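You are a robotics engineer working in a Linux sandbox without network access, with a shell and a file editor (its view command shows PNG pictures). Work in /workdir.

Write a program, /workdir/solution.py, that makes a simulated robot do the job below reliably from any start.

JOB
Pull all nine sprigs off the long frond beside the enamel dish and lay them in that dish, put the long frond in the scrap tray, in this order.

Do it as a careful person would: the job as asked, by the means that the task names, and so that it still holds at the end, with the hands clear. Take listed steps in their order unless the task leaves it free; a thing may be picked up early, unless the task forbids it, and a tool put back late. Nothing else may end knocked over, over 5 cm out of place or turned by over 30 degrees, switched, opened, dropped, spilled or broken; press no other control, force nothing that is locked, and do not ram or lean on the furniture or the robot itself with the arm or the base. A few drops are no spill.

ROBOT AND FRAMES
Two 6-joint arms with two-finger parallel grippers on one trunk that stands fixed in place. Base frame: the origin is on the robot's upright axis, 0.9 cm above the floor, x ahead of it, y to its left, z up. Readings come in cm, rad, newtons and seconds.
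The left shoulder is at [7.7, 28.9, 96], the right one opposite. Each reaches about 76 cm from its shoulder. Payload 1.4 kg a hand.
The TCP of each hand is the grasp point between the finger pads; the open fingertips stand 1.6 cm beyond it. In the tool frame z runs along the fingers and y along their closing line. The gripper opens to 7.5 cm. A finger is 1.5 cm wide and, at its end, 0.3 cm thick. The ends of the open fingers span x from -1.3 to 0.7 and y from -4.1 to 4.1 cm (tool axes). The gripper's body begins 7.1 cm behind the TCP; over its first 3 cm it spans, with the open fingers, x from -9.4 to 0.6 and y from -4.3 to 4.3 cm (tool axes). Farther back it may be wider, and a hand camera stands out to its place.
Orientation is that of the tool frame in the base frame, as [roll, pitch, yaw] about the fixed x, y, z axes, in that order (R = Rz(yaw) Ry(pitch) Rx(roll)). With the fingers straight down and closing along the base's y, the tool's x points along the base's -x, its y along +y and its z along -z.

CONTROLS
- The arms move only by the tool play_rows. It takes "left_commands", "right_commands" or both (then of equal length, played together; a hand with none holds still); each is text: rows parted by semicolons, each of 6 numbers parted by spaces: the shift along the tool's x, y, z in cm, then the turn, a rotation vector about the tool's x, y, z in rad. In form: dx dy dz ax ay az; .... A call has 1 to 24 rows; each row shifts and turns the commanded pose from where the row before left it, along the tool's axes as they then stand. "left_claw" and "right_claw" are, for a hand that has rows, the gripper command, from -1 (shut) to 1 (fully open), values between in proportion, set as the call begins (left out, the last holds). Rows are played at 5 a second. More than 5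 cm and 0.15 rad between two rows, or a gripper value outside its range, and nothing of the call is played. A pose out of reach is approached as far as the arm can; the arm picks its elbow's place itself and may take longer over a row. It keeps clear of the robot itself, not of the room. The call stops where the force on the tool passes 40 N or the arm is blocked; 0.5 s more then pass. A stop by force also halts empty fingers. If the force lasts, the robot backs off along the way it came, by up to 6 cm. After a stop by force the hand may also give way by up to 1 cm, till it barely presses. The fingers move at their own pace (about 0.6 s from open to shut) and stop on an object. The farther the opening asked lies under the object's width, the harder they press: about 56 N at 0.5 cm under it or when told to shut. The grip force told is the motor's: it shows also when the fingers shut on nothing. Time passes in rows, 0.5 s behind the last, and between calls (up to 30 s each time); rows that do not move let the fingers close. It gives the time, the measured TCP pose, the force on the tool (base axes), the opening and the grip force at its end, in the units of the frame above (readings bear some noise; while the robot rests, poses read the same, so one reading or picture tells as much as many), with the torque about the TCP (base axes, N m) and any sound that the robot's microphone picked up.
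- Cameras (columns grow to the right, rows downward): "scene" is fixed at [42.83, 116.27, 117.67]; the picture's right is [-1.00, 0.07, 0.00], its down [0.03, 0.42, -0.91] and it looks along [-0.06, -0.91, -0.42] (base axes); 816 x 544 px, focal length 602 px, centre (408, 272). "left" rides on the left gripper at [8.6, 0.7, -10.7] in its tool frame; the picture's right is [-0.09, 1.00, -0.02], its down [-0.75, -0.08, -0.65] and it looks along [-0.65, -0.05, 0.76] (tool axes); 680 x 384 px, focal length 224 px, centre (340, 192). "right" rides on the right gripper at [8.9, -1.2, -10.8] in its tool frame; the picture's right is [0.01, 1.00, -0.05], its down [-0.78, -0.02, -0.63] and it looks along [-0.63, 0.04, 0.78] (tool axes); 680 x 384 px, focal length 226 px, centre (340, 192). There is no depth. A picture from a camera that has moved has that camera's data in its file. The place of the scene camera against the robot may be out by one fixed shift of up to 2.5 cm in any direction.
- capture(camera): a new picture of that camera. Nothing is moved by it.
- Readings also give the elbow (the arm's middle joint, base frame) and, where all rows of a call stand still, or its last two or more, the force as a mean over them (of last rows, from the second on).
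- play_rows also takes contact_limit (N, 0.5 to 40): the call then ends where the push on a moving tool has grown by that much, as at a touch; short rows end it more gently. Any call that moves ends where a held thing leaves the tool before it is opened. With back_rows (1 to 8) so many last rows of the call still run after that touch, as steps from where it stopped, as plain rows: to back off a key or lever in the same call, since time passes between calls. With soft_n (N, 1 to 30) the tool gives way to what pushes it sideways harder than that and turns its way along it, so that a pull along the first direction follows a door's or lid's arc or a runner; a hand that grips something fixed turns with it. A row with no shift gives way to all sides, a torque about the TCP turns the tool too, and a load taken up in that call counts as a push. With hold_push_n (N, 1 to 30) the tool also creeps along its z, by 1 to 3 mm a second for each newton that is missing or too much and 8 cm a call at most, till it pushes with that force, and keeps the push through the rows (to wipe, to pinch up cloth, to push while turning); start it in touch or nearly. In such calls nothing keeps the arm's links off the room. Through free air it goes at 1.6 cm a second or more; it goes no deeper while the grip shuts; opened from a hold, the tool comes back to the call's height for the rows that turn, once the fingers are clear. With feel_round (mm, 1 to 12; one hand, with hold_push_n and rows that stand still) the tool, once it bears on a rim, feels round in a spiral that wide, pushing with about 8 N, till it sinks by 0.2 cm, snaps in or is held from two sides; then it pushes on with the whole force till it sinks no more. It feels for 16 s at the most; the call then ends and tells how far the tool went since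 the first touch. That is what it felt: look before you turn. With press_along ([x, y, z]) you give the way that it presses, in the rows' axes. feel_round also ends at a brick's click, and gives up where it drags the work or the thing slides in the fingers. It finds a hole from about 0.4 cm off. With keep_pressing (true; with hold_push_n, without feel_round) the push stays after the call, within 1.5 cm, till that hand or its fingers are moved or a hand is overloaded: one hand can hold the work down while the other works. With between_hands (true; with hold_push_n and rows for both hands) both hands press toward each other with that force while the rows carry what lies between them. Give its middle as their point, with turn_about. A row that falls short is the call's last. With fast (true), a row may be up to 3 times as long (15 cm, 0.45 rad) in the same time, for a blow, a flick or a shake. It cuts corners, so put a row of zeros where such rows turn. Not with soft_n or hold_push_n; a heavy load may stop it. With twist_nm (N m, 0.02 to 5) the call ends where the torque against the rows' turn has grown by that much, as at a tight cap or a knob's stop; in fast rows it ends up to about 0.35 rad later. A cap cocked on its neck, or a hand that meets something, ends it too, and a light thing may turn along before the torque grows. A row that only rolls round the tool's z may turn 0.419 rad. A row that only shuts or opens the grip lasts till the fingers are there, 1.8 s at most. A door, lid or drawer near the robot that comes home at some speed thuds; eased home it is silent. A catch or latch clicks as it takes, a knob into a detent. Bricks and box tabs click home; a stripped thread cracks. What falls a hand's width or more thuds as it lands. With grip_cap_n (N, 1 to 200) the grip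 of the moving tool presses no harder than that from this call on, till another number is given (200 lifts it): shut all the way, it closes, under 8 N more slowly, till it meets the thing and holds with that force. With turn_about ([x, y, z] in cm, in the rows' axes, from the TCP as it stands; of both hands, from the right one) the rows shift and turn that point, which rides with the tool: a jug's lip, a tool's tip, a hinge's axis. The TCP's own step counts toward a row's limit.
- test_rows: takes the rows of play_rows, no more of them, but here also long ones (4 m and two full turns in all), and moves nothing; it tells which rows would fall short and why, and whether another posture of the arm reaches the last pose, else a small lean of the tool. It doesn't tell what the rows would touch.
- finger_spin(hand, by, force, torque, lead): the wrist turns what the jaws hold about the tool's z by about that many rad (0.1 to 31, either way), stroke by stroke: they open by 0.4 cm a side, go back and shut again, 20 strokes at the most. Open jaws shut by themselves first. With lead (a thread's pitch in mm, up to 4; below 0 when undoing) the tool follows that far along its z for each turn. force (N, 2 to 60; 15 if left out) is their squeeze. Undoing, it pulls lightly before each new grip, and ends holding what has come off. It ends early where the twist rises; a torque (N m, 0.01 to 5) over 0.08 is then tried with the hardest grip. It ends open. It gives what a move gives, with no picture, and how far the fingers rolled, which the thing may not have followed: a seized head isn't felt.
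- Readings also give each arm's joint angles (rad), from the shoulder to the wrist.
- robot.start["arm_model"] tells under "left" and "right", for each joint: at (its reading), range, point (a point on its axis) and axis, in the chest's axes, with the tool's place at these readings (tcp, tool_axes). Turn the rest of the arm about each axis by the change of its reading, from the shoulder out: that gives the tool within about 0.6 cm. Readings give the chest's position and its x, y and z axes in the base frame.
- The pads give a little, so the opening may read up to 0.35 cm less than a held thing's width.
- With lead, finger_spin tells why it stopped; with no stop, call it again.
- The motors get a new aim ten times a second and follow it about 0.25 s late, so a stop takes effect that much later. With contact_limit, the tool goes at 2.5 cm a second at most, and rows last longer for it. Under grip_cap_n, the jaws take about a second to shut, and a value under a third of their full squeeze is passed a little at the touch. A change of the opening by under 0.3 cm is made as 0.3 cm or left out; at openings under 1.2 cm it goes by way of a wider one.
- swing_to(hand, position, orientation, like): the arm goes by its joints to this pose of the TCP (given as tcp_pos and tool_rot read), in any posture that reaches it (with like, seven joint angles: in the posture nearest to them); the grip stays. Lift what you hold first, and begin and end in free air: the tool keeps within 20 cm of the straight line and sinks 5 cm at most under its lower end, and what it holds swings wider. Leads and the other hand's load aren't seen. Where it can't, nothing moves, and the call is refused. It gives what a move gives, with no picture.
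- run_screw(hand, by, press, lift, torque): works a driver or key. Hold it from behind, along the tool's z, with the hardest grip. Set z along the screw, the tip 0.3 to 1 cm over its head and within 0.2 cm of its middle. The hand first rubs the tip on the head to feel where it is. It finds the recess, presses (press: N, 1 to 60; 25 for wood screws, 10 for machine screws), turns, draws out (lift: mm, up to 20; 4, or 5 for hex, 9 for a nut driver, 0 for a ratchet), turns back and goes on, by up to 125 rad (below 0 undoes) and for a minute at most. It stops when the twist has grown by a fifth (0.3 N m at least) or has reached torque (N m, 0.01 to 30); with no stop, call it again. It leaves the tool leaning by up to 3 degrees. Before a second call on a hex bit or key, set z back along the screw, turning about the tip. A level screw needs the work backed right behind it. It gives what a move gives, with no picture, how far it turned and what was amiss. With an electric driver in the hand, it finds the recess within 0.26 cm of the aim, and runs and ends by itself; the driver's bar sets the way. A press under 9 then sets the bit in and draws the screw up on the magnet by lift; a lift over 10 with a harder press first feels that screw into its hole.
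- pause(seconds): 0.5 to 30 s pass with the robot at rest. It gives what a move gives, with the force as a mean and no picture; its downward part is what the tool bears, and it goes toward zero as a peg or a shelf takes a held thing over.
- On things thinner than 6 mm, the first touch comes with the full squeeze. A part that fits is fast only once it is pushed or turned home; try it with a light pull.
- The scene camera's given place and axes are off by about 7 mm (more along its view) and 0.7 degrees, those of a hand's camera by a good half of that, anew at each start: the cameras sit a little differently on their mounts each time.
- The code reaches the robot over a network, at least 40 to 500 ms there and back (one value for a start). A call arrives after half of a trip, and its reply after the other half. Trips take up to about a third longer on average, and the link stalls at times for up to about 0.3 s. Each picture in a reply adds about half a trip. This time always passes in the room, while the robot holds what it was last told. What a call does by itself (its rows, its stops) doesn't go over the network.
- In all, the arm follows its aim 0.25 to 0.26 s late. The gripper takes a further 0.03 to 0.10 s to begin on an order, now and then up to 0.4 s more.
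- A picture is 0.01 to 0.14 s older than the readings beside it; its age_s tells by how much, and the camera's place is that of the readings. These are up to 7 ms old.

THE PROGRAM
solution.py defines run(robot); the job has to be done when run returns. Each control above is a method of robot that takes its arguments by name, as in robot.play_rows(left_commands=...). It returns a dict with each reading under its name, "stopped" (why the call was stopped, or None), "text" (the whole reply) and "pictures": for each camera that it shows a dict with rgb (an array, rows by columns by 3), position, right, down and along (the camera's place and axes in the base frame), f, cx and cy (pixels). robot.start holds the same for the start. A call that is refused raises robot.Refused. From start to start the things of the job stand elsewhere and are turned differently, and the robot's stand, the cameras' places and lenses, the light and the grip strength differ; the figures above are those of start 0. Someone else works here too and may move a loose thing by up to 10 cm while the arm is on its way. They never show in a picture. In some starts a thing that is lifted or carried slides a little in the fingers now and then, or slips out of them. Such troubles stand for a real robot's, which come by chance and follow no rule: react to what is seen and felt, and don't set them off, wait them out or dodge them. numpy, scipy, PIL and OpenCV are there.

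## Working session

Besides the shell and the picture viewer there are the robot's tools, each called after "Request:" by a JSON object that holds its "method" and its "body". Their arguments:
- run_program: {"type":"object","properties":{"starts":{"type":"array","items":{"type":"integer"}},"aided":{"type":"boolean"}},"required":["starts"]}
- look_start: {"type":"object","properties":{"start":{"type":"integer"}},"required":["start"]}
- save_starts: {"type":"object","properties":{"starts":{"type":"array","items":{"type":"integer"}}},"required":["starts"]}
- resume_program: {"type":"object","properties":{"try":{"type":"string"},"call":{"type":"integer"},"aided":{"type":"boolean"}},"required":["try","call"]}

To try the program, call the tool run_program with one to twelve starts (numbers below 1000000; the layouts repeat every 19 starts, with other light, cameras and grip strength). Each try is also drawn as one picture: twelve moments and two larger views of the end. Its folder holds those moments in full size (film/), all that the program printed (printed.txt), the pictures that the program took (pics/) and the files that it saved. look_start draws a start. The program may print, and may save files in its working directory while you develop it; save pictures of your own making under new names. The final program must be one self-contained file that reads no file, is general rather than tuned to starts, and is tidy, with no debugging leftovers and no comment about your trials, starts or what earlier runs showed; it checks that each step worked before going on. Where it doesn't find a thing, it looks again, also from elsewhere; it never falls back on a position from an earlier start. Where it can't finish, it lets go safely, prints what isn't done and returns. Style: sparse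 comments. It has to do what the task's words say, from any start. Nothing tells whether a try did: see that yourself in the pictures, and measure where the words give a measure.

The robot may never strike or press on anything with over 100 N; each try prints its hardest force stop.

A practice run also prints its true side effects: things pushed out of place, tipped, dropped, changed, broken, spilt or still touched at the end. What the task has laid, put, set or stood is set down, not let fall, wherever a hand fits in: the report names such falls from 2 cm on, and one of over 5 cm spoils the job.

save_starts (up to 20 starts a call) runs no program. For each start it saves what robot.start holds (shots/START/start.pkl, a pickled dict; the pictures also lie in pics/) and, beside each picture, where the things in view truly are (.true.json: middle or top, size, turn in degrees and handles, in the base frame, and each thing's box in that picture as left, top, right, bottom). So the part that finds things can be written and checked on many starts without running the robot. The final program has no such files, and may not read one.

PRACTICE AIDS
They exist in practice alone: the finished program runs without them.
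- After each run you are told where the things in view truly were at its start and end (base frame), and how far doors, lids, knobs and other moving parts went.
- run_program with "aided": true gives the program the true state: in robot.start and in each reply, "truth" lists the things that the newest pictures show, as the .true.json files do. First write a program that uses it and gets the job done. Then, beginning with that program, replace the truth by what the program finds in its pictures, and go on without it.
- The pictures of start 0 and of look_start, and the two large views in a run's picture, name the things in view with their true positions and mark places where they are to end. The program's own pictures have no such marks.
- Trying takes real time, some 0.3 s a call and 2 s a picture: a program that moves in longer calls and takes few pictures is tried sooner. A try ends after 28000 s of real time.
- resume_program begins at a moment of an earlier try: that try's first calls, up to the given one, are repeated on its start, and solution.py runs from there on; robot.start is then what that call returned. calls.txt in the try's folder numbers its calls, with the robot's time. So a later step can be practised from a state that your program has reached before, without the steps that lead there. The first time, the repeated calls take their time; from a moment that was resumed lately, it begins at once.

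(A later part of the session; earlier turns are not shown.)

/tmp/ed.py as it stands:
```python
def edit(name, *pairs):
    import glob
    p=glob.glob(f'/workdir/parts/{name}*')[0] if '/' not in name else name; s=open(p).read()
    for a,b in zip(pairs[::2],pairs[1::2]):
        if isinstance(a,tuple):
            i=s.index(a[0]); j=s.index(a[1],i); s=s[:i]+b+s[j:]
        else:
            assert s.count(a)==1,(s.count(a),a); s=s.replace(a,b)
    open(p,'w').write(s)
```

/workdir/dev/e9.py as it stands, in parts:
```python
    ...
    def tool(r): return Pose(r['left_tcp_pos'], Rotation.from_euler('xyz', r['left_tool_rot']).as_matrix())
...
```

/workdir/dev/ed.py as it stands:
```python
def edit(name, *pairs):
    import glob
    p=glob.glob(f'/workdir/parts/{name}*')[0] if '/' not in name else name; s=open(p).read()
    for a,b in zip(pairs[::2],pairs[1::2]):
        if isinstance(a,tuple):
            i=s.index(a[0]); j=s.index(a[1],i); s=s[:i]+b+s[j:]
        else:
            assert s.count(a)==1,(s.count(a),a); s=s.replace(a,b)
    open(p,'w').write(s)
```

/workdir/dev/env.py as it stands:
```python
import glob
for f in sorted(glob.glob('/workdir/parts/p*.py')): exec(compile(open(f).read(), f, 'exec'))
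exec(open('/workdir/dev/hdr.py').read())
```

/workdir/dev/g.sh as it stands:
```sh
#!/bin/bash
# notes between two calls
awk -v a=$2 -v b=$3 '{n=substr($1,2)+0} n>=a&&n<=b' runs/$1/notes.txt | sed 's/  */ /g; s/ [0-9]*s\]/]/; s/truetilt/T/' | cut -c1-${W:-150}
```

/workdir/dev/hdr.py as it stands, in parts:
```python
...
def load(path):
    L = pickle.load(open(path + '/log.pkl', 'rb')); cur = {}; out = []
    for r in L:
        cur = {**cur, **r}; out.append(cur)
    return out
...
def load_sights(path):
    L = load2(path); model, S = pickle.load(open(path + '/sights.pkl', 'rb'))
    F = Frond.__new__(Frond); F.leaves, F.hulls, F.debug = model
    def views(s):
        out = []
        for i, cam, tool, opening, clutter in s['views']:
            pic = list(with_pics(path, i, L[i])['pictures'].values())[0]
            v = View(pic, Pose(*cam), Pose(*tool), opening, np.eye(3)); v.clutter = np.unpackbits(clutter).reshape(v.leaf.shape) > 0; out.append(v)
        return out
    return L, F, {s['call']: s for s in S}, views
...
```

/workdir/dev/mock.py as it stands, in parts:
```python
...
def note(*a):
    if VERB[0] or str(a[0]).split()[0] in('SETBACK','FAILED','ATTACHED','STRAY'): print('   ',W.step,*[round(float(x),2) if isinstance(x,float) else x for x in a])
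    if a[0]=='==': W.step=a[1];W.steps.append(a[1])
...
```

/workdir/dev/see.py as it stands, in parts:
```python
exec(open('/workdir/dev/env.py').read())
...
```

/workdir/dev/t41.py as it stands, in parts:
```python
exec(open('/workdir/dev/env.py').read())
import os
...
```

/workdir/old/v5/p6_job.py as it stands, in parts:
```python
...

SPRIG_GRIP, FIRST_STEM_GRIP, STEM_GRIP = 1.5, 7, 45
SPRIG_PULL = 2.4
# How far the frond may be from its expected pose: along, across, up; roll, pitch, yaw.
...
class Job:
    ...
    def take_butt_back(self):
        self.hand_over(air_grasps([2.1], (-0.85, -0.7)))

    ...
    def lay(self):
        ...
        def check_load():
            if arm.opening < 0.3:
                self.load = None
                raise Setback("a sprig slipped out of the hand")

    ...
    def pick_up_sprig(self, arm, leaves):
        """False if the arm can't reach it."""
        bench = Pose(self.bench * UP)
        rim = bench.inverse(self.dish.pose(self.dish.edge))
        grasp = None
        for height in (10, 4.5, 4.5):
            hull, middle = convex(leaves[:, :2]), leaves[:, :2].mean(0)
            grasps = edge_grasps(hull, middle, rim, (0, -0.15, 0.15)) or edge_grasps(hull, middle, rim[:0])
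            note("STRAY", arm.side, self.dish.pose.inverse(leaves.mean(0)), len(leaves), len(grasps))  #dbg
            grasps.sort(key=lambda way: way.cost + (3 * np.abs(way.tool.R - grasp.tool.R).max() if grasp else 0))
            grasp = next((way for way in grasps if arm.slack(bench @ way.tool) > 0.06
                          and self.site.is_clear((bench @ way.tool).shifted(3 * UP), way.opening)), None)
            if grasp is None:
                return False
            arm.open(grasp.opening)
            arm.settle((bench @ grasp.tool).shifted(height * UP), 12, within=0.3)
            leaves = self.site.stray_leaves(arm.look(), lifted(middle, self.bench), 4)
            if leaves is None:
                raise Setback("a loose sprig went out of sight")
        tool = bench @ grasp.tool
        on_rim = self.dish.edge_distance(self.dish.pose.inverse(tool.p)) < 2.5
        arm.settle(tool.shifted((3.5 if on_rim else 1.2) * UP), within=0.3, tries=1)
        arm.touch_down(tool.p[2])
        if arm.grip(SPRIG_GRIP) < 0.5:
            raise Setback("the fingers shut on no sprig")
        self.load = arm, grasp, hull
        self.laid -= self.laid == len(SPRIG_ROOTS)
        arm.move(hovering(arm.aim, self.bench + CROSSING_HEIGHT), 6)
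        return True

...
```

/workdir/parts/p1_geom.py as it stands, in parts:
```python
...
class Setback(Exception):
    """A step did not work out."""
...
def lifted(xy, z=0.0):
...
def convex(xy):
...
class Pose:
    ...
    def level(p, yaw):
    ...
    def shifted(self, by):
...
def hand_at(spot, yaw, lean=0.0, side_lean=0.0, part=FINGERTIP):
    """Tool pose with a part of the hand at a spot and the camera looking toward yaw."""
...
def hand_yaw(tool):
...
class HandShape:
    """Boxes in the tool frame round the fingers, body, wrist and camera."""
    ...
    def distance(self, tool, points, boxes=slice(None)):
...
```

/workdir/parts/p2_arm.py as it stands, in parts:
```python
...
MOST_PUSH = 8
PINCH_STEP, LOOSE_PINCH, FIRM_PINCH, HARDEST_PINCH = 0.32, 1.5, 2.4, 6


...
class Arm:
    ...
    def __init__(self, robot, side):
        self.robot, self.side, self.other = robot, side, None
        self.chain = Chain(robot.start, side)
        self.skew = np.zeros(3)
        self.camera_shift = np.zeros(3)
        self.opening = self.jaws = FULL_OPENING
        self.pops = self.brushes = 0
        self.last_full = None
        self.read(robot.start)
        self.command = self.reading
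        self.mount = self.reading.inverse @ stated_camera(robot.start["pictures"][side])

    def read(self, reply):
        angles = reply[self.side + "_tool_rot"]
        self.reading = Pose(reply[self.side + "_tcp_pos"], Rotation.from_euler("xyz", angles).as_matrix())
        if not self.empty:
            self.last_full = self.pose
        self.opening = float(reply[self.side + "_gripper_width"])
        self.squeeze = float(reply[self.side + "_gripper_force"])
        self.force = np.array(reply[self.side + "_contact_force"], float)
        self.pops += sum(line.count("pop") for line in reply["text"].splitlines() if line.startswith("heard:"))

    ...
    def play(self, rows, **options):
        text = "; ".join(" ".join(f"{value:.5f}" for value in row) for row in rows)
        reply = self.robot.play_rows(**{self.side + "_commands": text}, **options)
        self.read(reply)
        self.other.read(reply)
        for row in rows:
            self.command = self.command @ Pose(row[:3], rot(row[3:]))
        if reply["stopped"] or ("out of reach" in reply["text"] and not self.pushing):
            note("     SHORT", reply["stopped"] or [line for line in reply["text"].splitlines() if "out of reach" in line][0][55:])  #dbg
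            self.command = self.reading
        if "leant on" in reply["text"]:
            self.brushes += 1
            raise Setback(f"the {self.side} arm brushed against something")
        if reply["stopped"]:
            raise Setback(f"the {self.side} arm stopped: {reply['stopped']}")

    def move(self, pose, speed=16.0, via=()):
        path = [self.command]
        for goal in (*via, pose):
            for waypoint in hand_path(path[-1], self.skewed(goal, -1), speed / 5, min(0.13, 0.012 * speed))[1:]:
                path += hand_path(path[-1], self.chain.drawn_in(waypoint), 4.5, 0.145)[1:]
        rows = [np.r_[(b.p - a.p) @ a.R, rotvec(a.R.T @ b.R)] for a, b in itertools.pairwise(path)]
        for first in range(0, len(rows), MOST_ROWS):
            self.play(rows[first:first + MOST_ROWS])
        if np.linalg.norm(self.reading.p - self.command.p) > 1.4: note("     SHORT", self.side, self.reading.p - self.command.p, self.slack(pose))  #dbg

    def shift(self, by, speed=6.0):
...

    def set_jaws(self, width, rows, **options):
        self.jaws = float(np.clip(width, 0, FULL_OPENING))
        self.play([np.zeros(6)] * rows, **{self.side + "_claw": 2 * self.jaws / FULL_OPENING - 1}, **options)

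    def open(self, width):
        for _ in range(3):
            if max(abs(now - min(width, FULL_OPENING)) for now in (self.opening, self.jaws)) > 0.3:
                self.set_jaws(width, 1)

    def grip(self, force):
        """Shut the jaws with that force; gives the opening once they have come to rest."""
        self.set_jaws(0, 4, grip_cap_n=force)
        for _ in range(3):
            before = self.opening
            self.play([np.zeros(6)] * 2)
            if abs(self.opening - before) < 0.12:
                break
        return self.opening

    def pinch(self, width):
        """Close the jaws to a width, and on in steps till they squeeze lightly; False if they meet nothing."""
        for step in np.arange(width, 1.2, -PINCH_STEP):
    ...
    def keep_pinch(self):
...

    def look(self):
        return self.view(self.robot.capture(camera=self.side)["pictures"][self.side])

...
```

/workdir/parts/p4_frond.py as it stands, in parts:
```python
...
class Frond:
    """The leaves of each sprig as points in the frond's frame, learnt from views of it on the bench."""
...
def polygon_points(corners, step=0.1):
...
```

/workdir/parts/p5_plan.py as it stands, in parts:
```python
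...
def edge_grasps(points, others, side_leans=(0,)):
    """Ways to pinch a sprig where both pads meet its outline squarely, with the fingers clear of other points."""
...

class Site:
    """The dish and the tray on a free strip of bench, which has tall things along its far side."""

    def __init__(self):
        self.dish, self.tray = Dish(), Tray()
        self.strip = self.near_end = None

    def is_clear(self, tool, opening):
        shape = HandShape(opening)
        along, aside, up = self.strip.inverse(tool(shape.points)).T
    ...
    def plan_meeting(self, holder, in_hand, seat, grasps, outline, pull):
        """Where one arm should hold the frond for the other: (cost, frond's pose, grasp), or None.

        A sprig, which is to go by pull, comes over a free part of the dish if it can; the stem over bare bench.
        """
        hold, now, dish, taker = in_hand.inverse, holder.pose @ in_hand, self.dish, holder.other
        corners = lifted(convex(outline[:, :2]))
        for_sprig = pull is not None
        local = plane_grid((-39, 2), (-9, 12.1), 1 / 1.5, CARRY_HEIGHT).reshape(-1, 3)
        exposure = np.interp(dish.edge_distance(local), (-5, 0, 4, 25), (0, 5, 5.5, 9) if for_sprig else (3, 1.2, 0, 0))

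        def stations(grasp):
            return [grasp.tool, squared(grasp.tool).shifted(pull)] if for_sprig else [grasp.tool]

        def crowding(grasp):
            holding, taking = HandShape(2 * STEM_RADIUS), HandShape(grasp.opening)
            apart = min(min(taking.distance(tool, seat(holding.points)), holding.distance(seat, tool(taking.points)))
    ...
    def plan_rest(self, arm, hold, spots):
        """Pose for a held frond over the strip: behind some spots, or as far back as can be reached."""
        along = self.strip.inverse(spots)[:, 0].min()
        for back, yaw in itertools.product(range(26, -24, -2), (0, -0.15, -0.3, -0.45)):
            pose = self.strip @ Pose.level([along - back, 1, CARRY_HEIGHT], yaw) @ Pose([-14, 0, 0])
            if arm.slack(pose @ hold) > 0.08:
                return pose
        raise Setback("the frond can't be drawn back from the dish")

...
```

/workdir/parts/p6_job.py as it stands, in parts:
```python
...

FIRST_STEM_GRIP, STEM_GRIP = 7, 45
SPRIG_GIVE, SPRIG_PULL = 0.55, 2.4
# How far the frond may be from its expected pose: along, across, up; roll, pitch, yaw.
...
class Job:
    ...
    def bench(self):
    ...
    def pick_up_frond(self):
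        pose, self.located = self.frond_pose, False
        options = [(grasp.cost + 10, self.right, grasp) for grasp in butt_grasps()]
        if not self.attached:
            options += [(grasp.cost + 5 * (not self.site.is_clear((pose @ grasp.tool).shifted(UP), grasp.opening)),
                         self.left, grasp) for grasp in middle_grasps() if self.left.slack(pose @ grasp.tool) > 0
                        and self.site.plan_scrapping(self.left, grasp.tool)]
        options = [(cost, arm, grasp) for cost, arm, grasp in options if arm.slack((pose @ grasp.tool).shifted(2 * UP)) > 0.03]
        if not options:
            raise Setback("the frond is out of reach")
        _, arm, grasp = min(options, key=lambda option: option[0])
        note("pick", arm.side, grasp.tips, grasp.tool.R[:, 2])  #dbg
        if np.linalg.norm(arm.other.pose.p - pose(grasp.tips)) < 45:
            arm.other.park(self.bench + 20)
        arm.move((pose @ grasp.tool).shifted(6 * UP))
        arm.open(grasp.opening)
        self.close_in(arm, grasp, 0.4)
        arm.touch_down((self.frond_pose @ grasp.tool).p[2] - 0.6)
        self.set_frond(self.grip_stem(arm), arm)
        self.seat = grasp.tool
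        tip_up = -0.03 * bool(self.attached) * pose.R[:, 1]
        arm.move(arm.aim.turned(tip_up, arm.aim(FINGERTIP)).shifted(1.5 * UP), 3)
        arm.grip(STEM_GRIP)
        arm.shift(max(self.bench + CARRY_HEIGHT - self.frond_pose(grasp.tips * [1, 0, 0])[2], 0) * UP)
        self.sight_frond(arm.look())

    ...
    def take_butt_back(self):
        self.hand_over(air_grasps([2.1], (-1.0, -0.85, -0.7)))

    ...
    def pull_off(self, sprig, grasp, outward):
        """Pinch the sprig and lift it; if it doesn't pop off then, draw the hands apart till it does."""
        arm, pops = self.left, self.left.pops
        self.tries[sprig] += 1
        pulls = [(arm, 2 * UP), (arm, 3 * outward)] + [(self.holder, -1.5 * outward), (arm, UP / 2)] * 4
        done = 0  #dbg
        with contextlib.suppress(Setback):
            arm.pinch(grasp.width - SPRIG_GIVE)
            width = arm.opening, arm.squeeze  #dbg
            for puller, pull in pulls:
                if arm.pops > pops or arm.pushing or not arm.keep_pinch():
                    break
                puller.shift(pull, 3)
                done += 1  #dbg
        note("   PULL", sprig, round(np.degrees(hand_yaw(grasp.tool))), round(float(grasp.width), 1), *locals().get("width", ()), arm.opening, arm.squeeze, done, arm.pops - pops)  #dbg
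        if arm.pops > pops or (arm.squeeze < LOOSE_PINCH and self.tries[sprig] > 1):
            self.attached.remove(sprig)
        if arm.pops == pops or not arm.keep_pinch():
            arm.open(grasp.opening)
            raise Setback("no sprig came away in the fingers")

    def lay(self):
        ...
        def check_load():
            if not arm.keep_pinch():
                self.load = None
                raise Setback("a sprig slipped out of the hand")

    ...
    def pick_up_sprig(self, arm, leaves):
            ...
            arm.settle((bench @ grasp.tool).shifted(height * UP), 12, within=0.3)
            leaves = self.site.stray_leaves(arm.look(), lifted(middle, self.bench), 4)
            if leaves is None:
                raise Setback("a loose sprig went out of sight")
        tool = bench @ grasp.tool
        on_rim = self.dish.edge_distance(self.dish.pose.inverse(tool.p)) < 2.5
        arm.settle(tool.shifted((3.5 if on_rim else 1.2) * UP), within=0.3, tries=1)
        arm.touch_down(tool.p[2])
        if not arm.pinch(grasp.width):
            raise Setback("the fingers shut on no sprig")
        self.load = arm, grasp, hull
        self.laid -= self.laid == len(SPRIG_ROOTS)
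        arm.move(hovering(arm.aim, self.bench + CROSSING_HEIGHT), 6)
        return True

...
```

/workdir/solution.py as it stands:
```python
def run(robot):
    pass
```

Request:
{"method": "resume_program", "body": {"try": "033_start132", "call": 187}}

```text
start 132: the program ran to its end; ended at 244 s after 0 calls; force stops 0; side effects: long frond is still touched; picture: runs/035_start132/film.png
truly, at the start (base frame, cm): enamel dish middle [51.9, 10.5, 76.0], turned 87.0 degrees; leafy sprig middle [56.7, -36.0, 75.4], turned 119.0 degrees; leafy sprig middle [49.1, -40.7, 75.4], turned 119.0 degrees; leafy sprig middle [52.7, -29.6, 75.4], turned 119.0 degrees; leafy sprig middle [45.6, -33.8, 75.4], turned 119.0 degrees; leafy sprig middle [48.7, -23.0, 75.4], turned 119.0 degrees; leafy sprig middle [42.4, -26.1, 75.4], turned 119.0 degrees; leafy sprig middle [45.5, -17.2, 75.4], turned 119.0 degrees; leafy sprig middle [39.5, -19.8, 75.4], turned 119.0 degrees; leafy sprig middle [39.5, -14.0, 75.4], turned 119.0 degrees; long frond middle [49.4, -31.7, 74.8], turned 119.0 degrees; scrap tray top [50.0, 46.2, 74.9], turned 88.0 degrees
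truly, at the end (base frame, cm): enamel dish middle [51.9, 10.5, 76.0], turned 87.0 degrees; leafy sprig middle [57.6, -12.8, 79.9], turned 95.0 degrees; leafy sprig middle [48.7, -14.0, 79.8], turned 95.0 degrees; leafy sprig middle [56.5, -5.3, 80.0], turned 95.0 degrees; leafy sprig middle [48.3, -6.3, 79.9], turned 95.0 degrees; leafy sprig middle [55.5, 2.4, 80.0], turned 95.0 degrees; leafy sprig middle [48.4, 2.0, 80.0], turned 95.0 degrees; leafy sprig middle [46.2, 1.9, 75.8], turned 126.0 degrees; leafy sprig middle [57.4, 19.9, 75.8], turned 8.0 degrees; leafy sprig middle [47.7, 20.8, 75.8], turned 137.0 degrees; long frond middle [52.6, -5.9, 79.3], turned 95.0 degrees; scrap tray top [50.0, 46.2, 74.9], turned 88.0 degrees; large steel basin middle [88.0, -22.9, 81.9], turned 67.0 degrees; steel bowl middle [82.6, 18.8, 81.1], turned 37.0 degrees
```

Request:
{"method": "resume_program", "body": {"try": "033_start132", "call": 190}}

```text
start 132: the program ran to its end; ended at 251 s after 0 calls; force stops 0; side effects: long sprig broken; long frond is still touched; long sprig is still touched; picture: runs/036_start132/film.png
truly, at the start (base frame, cm): enamel dish middle [51.9, 10.5, 76.0], turned 87.0 degrees; leafy sprig middle [56.7, -36.0, 75.4], turned 119.0 degrees; leafy sprig middle [49.1, -40.7, 75.4], turned 119.0 degrees; leafy sprig middle [52.7, -29.6, 75.4], turned 119.0 degrees; leafy sprig middle [45.6, -33.8, 75.4], turned 119.0 degrees; leafy sprig middle [48.7, -23.0, 75.4], turned 119.0 degrees; leafy sprig middle [42.4, -26.1, 75.4], turned 119.0 degrees; leafy sprig middle [45.5, -17.2, 75.4], turned 119.0 degrees; leafy sprig middle [39.5, -19.8, 75.4], turned 119.0 degrees; leafy sprig middle [39.5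, -14.0, 75.4], turned 119.0 degrees; long frond middle [49.4, -31.7, 74.8], turned 119.0 degrees; scrap tray top [50.0, 46.2, 74.9], turned 88.0 degrees
truly, at the end (base frame, cm): enamel dish middle [51.9, 10.5, 76.0], turned 87.0 degrees; leafy sprig middle [57.6, -12.9, 79.9], turned 95.0 degrees; leafy sprig middle [48.8, -14.0, 79.8], turned 95.0 degrees; leafy sprig middle [56.5, -5.4, 79.9], turned 95.0 degrees; leafy sprig middle [48.3, -6.4, 79.8], turned 95.0 degrees; leafy sprig middle [55.6, 2.3, 79.9], turned 95.0 degrees; leafy sprig middle [48.5, 2.0, 79.8], turned 95.0 degrees; leafy sprig middle [46.2, 1.9, 75.8], turned 126.0 degrees; leafy sprig middle [57.4, 19.9, 75.8], turned 8.0 degrees; leafy sprig middle [47.7, 20.8, 75.8], turned 137.0 degrees; long frond middle [52.6, -5.9, 79.2], turned 95.0 degrees; scrap tray top [50.0, 46.2, 74.9], turned 88.0 degrees; large steel basin middle [88.0, -22.9, 81.9], turned 67.0 degrees; steel bowl middle [82.6, 18.8, 81.1], turned 37.0 degrees; scrap tray middle [50.0, 46.2, 76.3], turned 88.0 degrees
```

```bash
cd /workdir; cat > dev/t43.py <<'E'
exec(open('/workdir/dev/env.py').read())
ims=[]
sprig=int(sys.argv[1])
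for run in sys.argv[2:]:
    (leaves,hulls,debug),_=pickle.load(open(run+'/sights.pkl','rb'))
    F=Frond.__new__(Frond);F.leaves,F.hulls=leaves,hulls
    points=np.vstack([leaves[sprig],lifted(SPRIG_ROOTS[sprig],STEM_RADIUS)]);others=F.outline(range(sprig))
    edge, along = polygon_points(convex(points[:, :2])), np.arange(-4, 4, 0.1);o=[]
    for deg in range(-120,-19,5):
        yaw=np.radians(deg);frame = Pose.level(points.mean(0) * [1, 1, 0], yaw)
        own, outline, near = map(frame.inverse, (points, edge, others))
        cuts = np.abs(outline[:, 0] - along[:, None]) < 0.3
        chords = np.where(cuts, outline[:, 1], -9).max(1) - np.where(cuts, outline[:, 1], 9).min(1)
        sides, width = (own[:, 1].min(), own[:, 1].max()), np.ptp(own[:, 1])
        heights = [own[np.abs(own[:, 1] - side) < 0.3, 2].mean() for side in sides]
        spot = np.array([along[chords > chords.max() - 0.15].mean(), np.mean(sides), np.mean(heights)])
        abreast = np.abs(near[:, 0] - spot[0]) < 1.25 + 0.4 * near[:, 2]
        beside = np.abs(near[abreast, 1] - spot[1]).min(initial=9) - width / 2
        if -85<=deg<=-35: o.append(f"{deg}:{width:.1f}/{width-chords.max():.2f}/b{beside:.1f}/h{heights[0]:.1f},{heights[1]:.1f}")
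    print(*o)
    im=np.zeros((400,400,3),np.uint8);c=points.mean(0);px=lambda p:np.int32((p[...,:2]-c[:2])*[36,-36]+200)
    for p in points: cv2.circle(im,px(p),2,cv2.applyColorMap(np.uint8([[p[2]/2.4*255]]),cv2.COLORMAP_JET)[0,0].tolist(),-1)
    for p in others: cv2.circle(im,px(p),1,(160,160,160),-1)
    cv2.polylines(im,[px(hulls[sprig])],True,(255,255,255))
    g=min(edge_grasps(points,others),key=lambda g:g.cost)
    for y in(-1,1): cv2.line(im,*px(g.tool([[-1.6,y*g.width/2,-.2],[.7,y*g.width/2,-.2]])),(255,0,255),2)
    ims.append(im)
cv2.imwrite('/workdir/v/a.png',np.hstack(ims))
E
python3 dev/t43.py 6 runs/031_start{101,112} runs/033_start{116,132}; for r in runs/030* runs/031*; do grep 'PULL 6' $r/notes.txt | cut -c1-70; done
```

```text
-85:4.9/0.32/b1.5/h1.6,0.9 -80:4.6/0.13/b1.7/h1.7,1.0 -75:4.5/0.00/b1.8/h1.7,1.3 -70:4.5/0.02/b1.8/h1.7,1.4 -65:4.6/0.01/b1.7/h1.7,1.4 -60:4.7/-0.00/b1.5/h1.8,1.4 -55:4.7/-0.00/b0.4/h1.7,1.4 -50:4.6/0.00/b0.2/h1.7,1.4 -45:4.5/0.01/b0.3/h1.7,1.4 -40:4.5/0.01/b0.1/h1.4,1.4 -35:4.6/0.10/b0.3/h1.0,1.5
-85:4.9/0.32/b1.4/h1.6,0.8 -80:4.6/0.13/b1.6/h1.7,1.0 -75:4.5/0.00/b1.7/h1.7,1.3 -70:4.5/0.01/b1.7/h1.7,1.4 -65:4.6/0.00/b1.6/h1.7,1.4 -60:4.6/0.00/b0.7/h1.7,1.3 -55:4.6/0.00/b0.3/h1.7,1.3 -50:4.6/0.00/b0.2/h1.7,1.3 -45:4.5/0.03/b0.2/h1.6,1.3 -40:4.5/0.03/b0.1/h1.4,1.4 -35:4.5/0.07/b0.2/h1.1,1.4
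-85:4.9/0.32/b1.4/h1.6,0.9 -80:4.6/0.13/b1.6/h1.6,1.0 -75:4.5/0.00/b1.7/h1.6,1.2 -70:4.5/0.01/b1.7/h1.7,1.4 -65:4.6/-0.00/b0.7/h1.6,1.3 -60:4.6/0.00/b0.5/h1.7,1.3 -55:4.6/0.00/b0.3/h1.7,1.3 -50:4.6/0.00/b0.1/h1.7,1.3 -45:4.5/0.04/b0.2/h1.6,1.3 -40:4.5/0.03/b0.1/h1.4,1.4 -35:4.5/0.06/b0.3/h1.1,1.4
-85:4.8/0.28/b1.5/h1.7,0.8 -80:4.6/0.09/b1.7/h1.7,1.0 -75:4.5/0.00/b1.8/h1.7,1.3 -70:4.6/0.02/b1.7/h1.7,1.4 -65:4.6/-0.00/b1.6/h1.7,1.4 -60:4.7/-0.00/b0.4/h1.7,1.3 -55:4.7/-0.00/b0.2/h1.7,1.3 -50:4.6/0.00/b0.2/h1.7,1.3 -45:4.5/0.01/b0.2/h1.7,1.3 -40:4.5/0.02/b0.1/h1.5,1.4 -35:4.5/0.08/b0.2/h1.1,1.4
[140 233s]    PULL 6 -70 4.5 4.05 4.05 0 1
[130 228s]    PULL 6 -70 4.6 4.03 4.03 1 1
[133 228s]    PULL 6 -70 4.6 3.87 3.85 1 1
[138 178s]    PULL 6 -70 4.5 3.92 2.9 2 1
[133 182s]    PULL 6 -70 4.7 3.74 3.74 1 1
[145 194s]    PULL 6 -69 4.6 3.9 3.9 2 1
```

View /workdir/v/a.png

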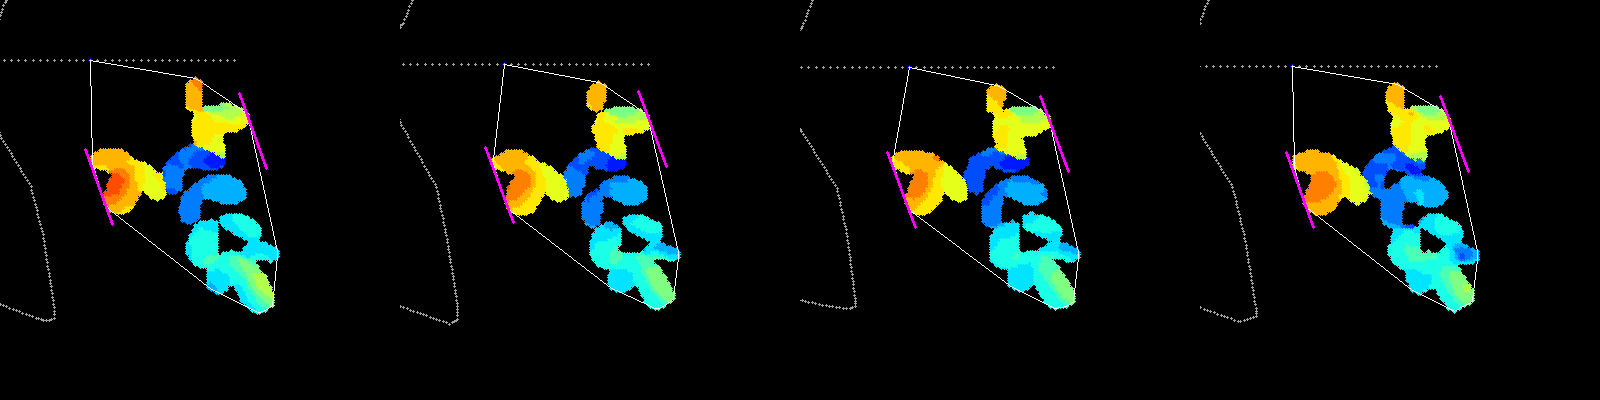

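```bash
cd /workdir; cat > dev/t44.py <<'E'
exec(open('/workdir/dev/env.py').read())
# lag of the right arm under two hypotheses: a stop resets only the moved arm / both arms
for d in sys.argv[1:]:
    L=pickle.load(open(d+'/log.pkl','rb'))
    P=lambda r,s:Pose(r[s+'_tcp_pos'],Rotation.from_euler('xyz',r[s+'_tool_rot']).as_matrix())
    C=[P(L[0],'right')]*2;o=[];last=-99
    for i,r in enumerate(L):
        if not i or 'left_tcp_pos' not in r: continue
        kw=r['call'][1]
        if 'right_commands' in kw:
            for row in np.array([x.split() for x in kw['right_commands'].split(';')],float): C=[c@Pose(row[:3],rot(row[3:])) for c in C]
        if r['stopped']:
            C[1]=P(r,'right');o.append('S' if 'right_commands' in kw else 's')
            if 'right_commands' in kw: C[0]=C[1]
        elif 'right hand out of reach' in r['text']: o.append(f'{i}O')
        elif 'right_commands' in kw and i>last+18: last=i;o.append(f"{i}:{P(r,'right').p[2]-C[0].p[2]:.1f}/{P(r,'right').p[2]-C[1].p[2]:.1f}")
    print(d,*o)
E
python3 dev/t44.py runs/033_start{132,129,118}; python3 - <<'E'
import pickle
L=pickle.load(open('/workdir/runs/033_start116/log.pkl','rb'))
print([l for l in L[311]['text'].splitlines() if 'reach' in l],L[71]['stopped'])
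E
```

```text
runs/033_start132 24:0.2/0.2 44:0.1/0.1 63:0.2/0.2 s 91:-0.2/-0.0 s s 119:-0.5/0.1 s 165:-0.9/-0.1 s s 193:-0.7/0.1 s 221:-0.3/0.3 258:-0.6/-0.1 277:-0.2/0.2 299:-0.7/-0.3 s 323:-1.4/-0.5 s s 352:2.8/-0.9 s s 376:0.5/0.6 s s 409O 410:-0.0/0.4 446:1.0/0.6
runs/033_start129 12:-0.1/-0.1 32:0.1/0.1 51:-0.3/-0.3 s s s 76:-0.1/0.1 s 102:-0.4/0.2 s s 132:-0.8/0.2 s s 159:-1.2/0.1 s s s 190:-1.6/0.2 229:-1.9/-0.1 248:-1.7/-0.1 s 274:-0.9/1.1 s 302:-0.1/2.2 321:-1.1/0.8 s 349:-1.0/1.7 s S 387:-0.1/-0.1 419:-0.7/-0.7 421O
runs/033_start118 14:0.1/0.1 34:-0.4/-0.4 53:0.3/0.3 74:-0.0/-0.0 s s 102:0.1/-0.0 s 132:-0.3/-0.4 s 156:0.0/0.1 180:-0.3/-0.3 200:-0.2/-0.3 s 226:-0.3/0.1 245:-1.2/-0.2 s s 269:-0.6/0.1 s 295:0.3/1.3 335:0.2/1.3 367:0.2/1.2 s 389:-0.4/0.9 S s 432:0.2/0.5 s 479:-0.2/0.2 498:0.3/0.7
['right hand out of reach, approached as far as the arm can: row 1 (row 1: joint 4 at its end (1 is at the shoulder); short by 0.5 cm and 0.035 rad)'] stopped in row 3 (left hand): the held thing left the tool; the commanded pose is now the measured one
```

```bash
cd /workdir; cat > /tmp/e.py <<'E'
exec(open('/workdir/dev/ed.py').read())
edit('p2',
'PINCH_STEP, LOOSE_PINCH, FIRM_PINCH, HARDEST_PINCH = 0.32, 1.5, 2.4, 6\n','',
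'''        self.opening = self.jaws = FULL_OPENING
        self.pops = self.brushes = 0
        self.last_full = None
''','''        self.opening, self.last_full = FULL_OPENING, None
        self.pops = self.brushes = 0
''',
'''        self.squeeze = float(reply[self.side + "_gripper_force"])
''','',
('        if reply["stopped"] or ("out','    def move(self'),
'''        if "out of reach" in reply["text"] and not self.pushing:
            note("     SHORT", [line for line in reply["text"].splitlines() if "out of reach" in line][0][55:])  #dbg
            self.command = self.reading
        brushed = "leant on" in reply["text"]
        self.brushes += brushed
        if reply["stopped"]:
            note("     SHORT", reply["stopped"])  #dbg
            self.command, self.other.command = self.reading, self.other.reading
            raise Setback(reply["stopped"])
        if brushed:
            raise Setback(f"the {self.side} arm brushed against something")

''',
('    def set_jaws(self','    def look(self):'),
'''    def open(self, width):
        claw = float(np.clip(2 * width / FULL_OPENING - 1, -1, 1))
        for _ in range(3):
            if abs(self.opening - min(width, FULL_OPENING)) > 0.3:
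                self.play([np.zeros(6)], **{self.side + "_claw": claw})

    def grip(self, force):
        """Shut the jaws with that force; gives the opening once they have come to rest."""
        self.play([np.zeros(6)] * 4, grip_cap_n=force, **{self.side + "_claw": -1})
        for _ in range(3):
            before = self.opening
            self.play([np.zeros(6)] * 2)
            if abs(self.opening - before) < 0.12:
                break
        return self.opening

''')
edit('p5',
'''class Site:
''','''def carry_height(hold):
    """Height for a held frond at which the hand's body, too, stays well off the bench."""
    return max(CARRY_HEIGHT, 2.5 - hold(HandShape(0).points)[:, 2].min())


class Site:
''',
'1 / 1.5, CARRY_HEIGHT)','1 / 1.5, carry_height(hold))',
'[along - back, 1, CARRY_HEIGHT]','[along - back, 1, carry_height(hold)]')
edit('p6',
'FIRST_STEM_GRIP, STEM_GRIP = 7, 45\nSPRIG_GIVE, SPRIG_PULL = 0.55, 2.4','SPRIG_GRIP, FIRST_STEM_GRIP, STEM_GRIP = 1.5, 7, 45\nSPRIG_PULL = 2.4',
'(-1.0, -0.85, -0.7)','(-0.85, -0.7)',
('''        done = 0  #dbg
        with contextlib''','''            arm.open(grasp.opening)
            raise Setback("no sprig came'''),
'''        done = 0  #dbg
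        with contextlib.suppress(Setback):
            arm.grip(SPRIG_GRIP)
            width = arm.opening  #dbg
            for puller, pull in pulls:
                if arm.pops > pops or arm.empty or arm.pushing:
                    break
                puller.shift(pull, 3)
                done += 1  #dbg
        note("   PULL", sprig, round(np.degrees(hand_yaw(grasp.tool))), round(float(grasp.width), 1), locals().get("width"), arm.opening, done, arm.pops - pops)  #dbg
        if arm.pops > pops or (arm.empty and self.tries[sprig] > 1):
            self.attached.remove(sprig)
        if arm.pops == pops or arm.empty:
''',
'''            if not arm.keep_pinch():
                self.load = None''','''            if arm.opening < 0.3:
                self.load = None''',
'''        if not arm.pinch(grasp.width):''','''        if arm.grip(SPRIG_GRIP) < 0.5:''')
E
python3 /tmp/e.py; bash dev/g.sh 033_start125 150 195; python3 dev/t37.py 033_start125 left 186 193
```

```text
[151] sight 0.87 x [-0.86 0.31 -0.15] [-0.1 -2.2 0.1] ERR [ 0.33 -0.77 -0.55] yaw -0.3 T 4 tilt [ 2.4 -0.4]
[151] plan 5 12.2
[151] MEET left [5] cost 0.55 at [-24. 10.5 3.99] 108.14 tips [23.81 2.29 -0.61] -107.57 [-0.52 -0.15] w 4.55 6.06
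[157] sight 0.91 x [-0.17 -0.12 0.39] [ 0.6 -0.4 0.4] ERR [ 0.6 -0.64 0.14] yaw -0.1 T 1 tilt [0.7 0.2]
[157] line_up 3.6 [0.07 0.04 0.29] [ 0.6 -0.6 0.3]
[164] sight 0.9 x [ 0.12 -0.1 -0.12] [0.4 3.6 0.1] ERR [ 0.56 -0.52 0.09] yaw 1.1 T 3 tilt [-3.3 0.5]
[164] line_up 0.0 [-0.37 0.02 -1.26] [-3.4 1.1 2. ]
[168] sight 0.87 x [ 0.13 -0.2 0.15] [-0.3 1.2 -0.1] ERR [ 0.59 -0.42 0.23] yaw 0.8 T 4 tilt [-4.5 0.2]
[168] line_up 0.0 [ 0.12 -0.19 -0.29] [-1.2 0.6 0.1]
[171] sight 0.87 x [-0.04 -0. 0.08] [-0.2 0.6 -0.3] ERR [ 0.59 -0.41 0.27] yaw 1.2 T 5 tilt [-5.1 -0.3]
[171] line_up 0.0 [ 0.1 -0.19 -0.32] [-0.5 0.4 -0.7]
[173] sight 0.87 x [-0.03 -0.01 0.02] [ 0. 0.7 -0.2] ERR [ 0.67 -0.45 0.26] yaw 0.7 T 5 tilt [-5.7 -0.5]
[173] line_up 0.0 [ 0.13 -0.17 -0.32] [-0.5 0.2 -0.3]
[175] sight 0.87 x [ 0.11 0.03 -0.01] [ 0.1 0.7 -0.1] ERR [ 0.65 -0.45 0.24] yaw 0.4 T 6 tilt [-6.3 -1. ]
[175] line_up 0.0 [ 0.13 -0.17 -0.37] [-0.2 0.7 -0.4]
[175] SETBACK the left hand didn't come into line
[177] == pluck
[182] sight 0.9 x [ 0.28 0.19 -0.58] [-0.3 -0.1 0.2] ERR [ 0.49 -0.26 -0.46] yaw -0.1 T 1 tilt [-0.1 0.1]
[182] plan 5 11.95
[182] MEET left [5] cost 0.55 at [-22.5 10.5 3.99] 108.14 tips [23.81 2.29 -0.61] -107.57 [-0.52 -0.15] w 4.55 6.06
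[188] sight 0.91 x [-0.4 -0.07 0.46] [ 0.6 -0.1 0.5] ERR [ 0.67 -0.47 0.12] yaw 0.0 T 1 tilt [0.2 0. ]
[188] line_up 3.6 [-0.07 0.28 0.25] [ 0.4 -0.4 0.4]
[193] SETBACK the left hand met something
[195] == pluck
186 R 41.9 6.6 86.6 yaw 2 w 6.12 F 1.5 0.3 -0.5 T 0.04 0.0 -0.03 other 51 -13 81 F 3 stem 46.6 0.4 79.8 1
187 L 42.1 6.6 83.8 yaw 2 w 6.12 F 0.0 0.5 0.3 T 0.02 0.01 -0.02 other 51 -13 81 F 1 stem 46.6 0.4 79.8 1
189 L 41.8 6.4 83.7 yaw 2 w 6.12 F -1.9 1.3 -0.2 T -0.04 -0.03 -0.01 other 51 -13 81 F 1 stem 46.6 0.4 79.8 1
190 L 42.0 6.3 84.0 yaw 2 w 6.12 F -1.6 0.9 -0.7 T -0.05 0.01 -0.03 other 51 -13 81 F 1 stem 46.6 0.4 79.8 1
191 L 42.1 6.1 81.0 yaw 3 w 6.12 F -0.4 -0.4 0.3 T 0.01 -0.01 0.04 other 51 -13 81 F 2 stem 46.8 0.3 79.1 3
192 L 42.2 6.2 80.8 yaw 3 w 6.08 F -2.0 0.4 7.8 T 0.29 0.03 0.08 other 51 -13 81 F 2 stem 46.8 0.3 79.0 3
193 L 41.8 6.4 81.2 yaw 2 w 6.12 F -0.4 -1.0 -1.1 T 0.0 -0.02 -0.01 other 51 -13 81 F 1 stem 46.8 0.3 79.0 3
[0.606, 0.469, 0.0, 2.012, 0.126, 1.775, 0.592] [ 0.53 -0.12 -0.84] [17.48, 22.1, 119.61]
```

```bash
cd /workdir; cat dev/snap.py | head -20; cat > dev/t45.py <<'E'
exec(open('/workdir/dev/env.py').read())
import re
# modelled hand clearance at each sprig meeting (fingertip seated at x = seat), and signs of contact while descending
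for d in sys.argv[1:]:
    L=pickle.load(open(d+'/log.pkl','rb'));_,S=pickle.load(open(d+'/sights.pkl','rb'));N=open(d+'/notes.txt').read().splitlines();o=[]
    import io
    store=pickle.load(open(d+'/snaps.pkl','rb'))
    class U(pickle.Unpickler):
        def persistent_load(s,name): return None if name=='robot' else store[name] if name[0]=='#' else globals()[name]
    for k,l in enumerate(N):
        if 'MEET left' not in l or ' w 0.6' in l: continue
        c=int(l[1:].split()[0]);J=U(io.BytesIO(store[max(x for x in store if isinstance(x,int) and x<=c)])).load()
        m=re.search(r'MEET left \[(\d)\].* tips \[(.*?)\] (\S+) \[(.*?)\] w (\S+) (\S+)',l);tips=np.array(m[2].split(),float);a,b=map(float,m[4].split())
        sl=np.arcsin(b);lean=np.arcsin(-a/np.cos(sl));yaw=np.radians(float(m[3]));T=hand_at(tips,yaw,lean,sl);T=hand_at(tips,2*yaw-hand_yaw(T),lean,sl)
        hold=J['placing'].inverse;seat=Pose([2.1,0,.2]-hold.R@FINGERTIP,hold.R)
        H,K=HandShape(.6),HandShape(float(m[6]))
        def ap(seat,T):
            D=np.array([[min(K.distance(T,seat(H.points[27*i:27*i+27]),slice(j,j+1)),H.distance(seat,T(K.points[27*j:27*j+27]),slice(i,i+1))) for j in range(8)] for i in range(8)])
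            return round(D.min(),1),*map(int,np.unravel_index(D.argmin(),D.shape))
        e=next(int(x[1:].split()[0]) for x in N[k:] if 'PULL' in x or 'SETBACK' in x or 'pinch' in x or 'HEARD' in x)
        tl=[int(re.search(r'truetilt (\d+)',x)[1]) for x in N[k:] if 'sight' in x and c<int(x[1:].split()[0])<=e]
        A=ap(seat,T)
        if A[0]<3: o.append(f"{c}:s{m[1]} hold{hold.R[0,2]:+.2f} y{float(m[3]):.0f} ap{A[0]}({A[1]},{A[2]}) up{ap(seat,T.shifted(6*UP))[0]} tilt{tl[0]}-{max(tl)}")
    print(d[5:],*o,sep=' | ')
E
python3 dev/t45.py runs/031* runs/033*
```

```text
import sys, os
H={}; exec(open('/workdir/dev/env.py').read(), H)
G={'__name__':'solution'}; exec(open('/workdir/solution.py').read(), G)
run=sys.argv[1]; G['STATE']['offline']=True
try: G['_run'](G['Logged'](H['Replay']('/workdir/runs/'+run,int(sys.argv[2]))))
except (H['Done'], AssertionError): G['SNAPS'][len(G['LOG'])-1]=G['freeze'](G['STATE']['job'])
G['pickle'].dump(G['SNAPS'],open(f'/workdir/runs/{run}/snaps.pkl','wb')); print({k:len(v)//1000 for k,v in G['SNAPS'].items()})
031_start101 | 306:s1 hold+0.77 y-103 ap1.7(0,0) up3.1 tilt1-1
031_start109 | 299:s1 hold+0.75 y-105 ap1.3(0,0) up1.6 tilt2-2Traceback (most recent call last):
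  File "/workdir/dev/t45.py", line 23, in <module>
    if A[0]<3: o.append(f"{c}:s{m[1]} hold{hold.R[0,2]:+.2f} y{float(m[3]):.0f} ap{A[0]}({A[1]},{A[2]}) up{ap(seat,T.shifted(6*UP))[0]} tilt{tl[0]}-{max(tl)}")
                                                                                                                                             ~~^^^
IndexError: list index out of range
```

```bash
cd /workdir; sed -i 's/if A\[0\]<3:/if A[0]<3 and tl:/' dev/t45.py; python3 dev/t45.py runs/031* runs/033*; python3 dev/see.py runs/033_start125 173; ls runs/033_start125/film
```

```text
031_start101 | 306:s1 hold+0.77 y-103 ap1.7(0,0) up3.1 tilt1-1
031_start109 | 299:s1 hold+0.75 y-105 ap1.3(0,0) up1.6 tilt2-2
031_start110 | 307:s1 hold+0.76 y-105 ap2.5(0,0) up3.9 tilt2-2
031_start112 | 314:s1 hold+0.76 y-105 ap1.2(0,0) up1.8 tilt0-0 | 342:s0 hold+0.78 y110 ap2.0(0,0) up2.1 tilt2-2
031_start114 | 315:s1 hold+0.75 y-105 ap1.3(0,0) up1.5 tilt1-1 | 347:s0 hold+0.75 y103 ap2.3(0,0) up3.5 tilt3-3
031_start99 | 365:s1 hold+0.76 y-98 ap1.8(0,0) up3.3 tilt1-1 | 399:s0 hold+0.75 y115 ap2.9(0,0) up3.3 tilt1-1
033_start116 | 308:s1 hold+0.84 y-110 ap1.6(0,0) up2.9 tilt2-2 | 336:s0 hold+0.85 y117 ap2.2(0,0) up3.0 tilt1-1
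033_start118 | 401:s1 hold+0.85 y-106 ap2.1(0,0) up5.3 tilt0-2
033_start125 | 151:s5 hold-0.49 y-108 ap1.2(6,1) up1.5 tilt1-6 | 182:s5 hold-0.43 y-108 ap1.6(6,2) up2.0 tilt1-1 | 198:s5 hold-0.43 y-108 ap1.6(6,2) up2.0 tilt1-1 | 215:s5 hold-0.40 y-108 ap1.7(6,2) up2.3 tilt1-1 | 232:s5 hold-0.37 y-108 ap2.0(6,2) up2.4 tilt1-1 | 249:s5 hold-0.34 y-108 ap2.3(6,2) up2.5 tilt1-1
033_start128 | 382:s1 hold+0.84 y-110 ap1.8(0,0) up3.0 tilt1-1
033_start129 | 328:s1 hold+0.84 y-110 ap1.7(0,0) up2.9 tilt4-4 | 360:s0 hold+0.84 y115 ap2.2(0,0) up3.1 tilt2-2
033_start132 | 350:s1 hold+0.86 y-112 ap1.7(0,0) up2.8 tilt1-1
00_0s.png
01_19s.png
02_55s.png
03_72s.png
04_90s.png
05_111s.png
06_142s.png
07_168s.png
08_200s.png
09_235s.png
10_291s.png
11_341s.png
```

View /workdir/runs/033_start125/film/08_200s.png

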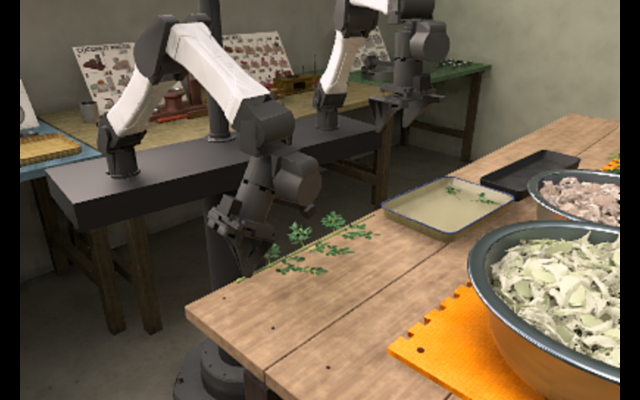

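```bash
cd /workdir; grep -e '^1[5-9][0-9] ' runs/033_start125/calls.txt | awk '{printf "%s:%s ",$1,$2}'
```

```text
150:200.0 151:200.1 152:202.3 153:203.7 154:205.6 155:206.4 156:207.5 157:207.6 158:209.0 159:209.8 160:211.1 161:211.9 162:212.6 163:213.4 164:213.4 165:215.0 166:215.7 167:216.5 168:216.5 169:217.9 170:218.7 171:218.8 172:220.2 173:220.2 174:221.7 175:221.7 176:223.2 177:225.2 178:226.1 179:226.8 180:228.6 181:230.3 182:230.4 183:232.6 184:233.3 185:235.2 186:236.0 187:237.1 188:237.2 189:238.5 190:239.3 191:240.4 192:241.1 193:242.1 194:243.0 195:244.6 196:246.1 197:247.7 198:247.7 199:249.9 
```

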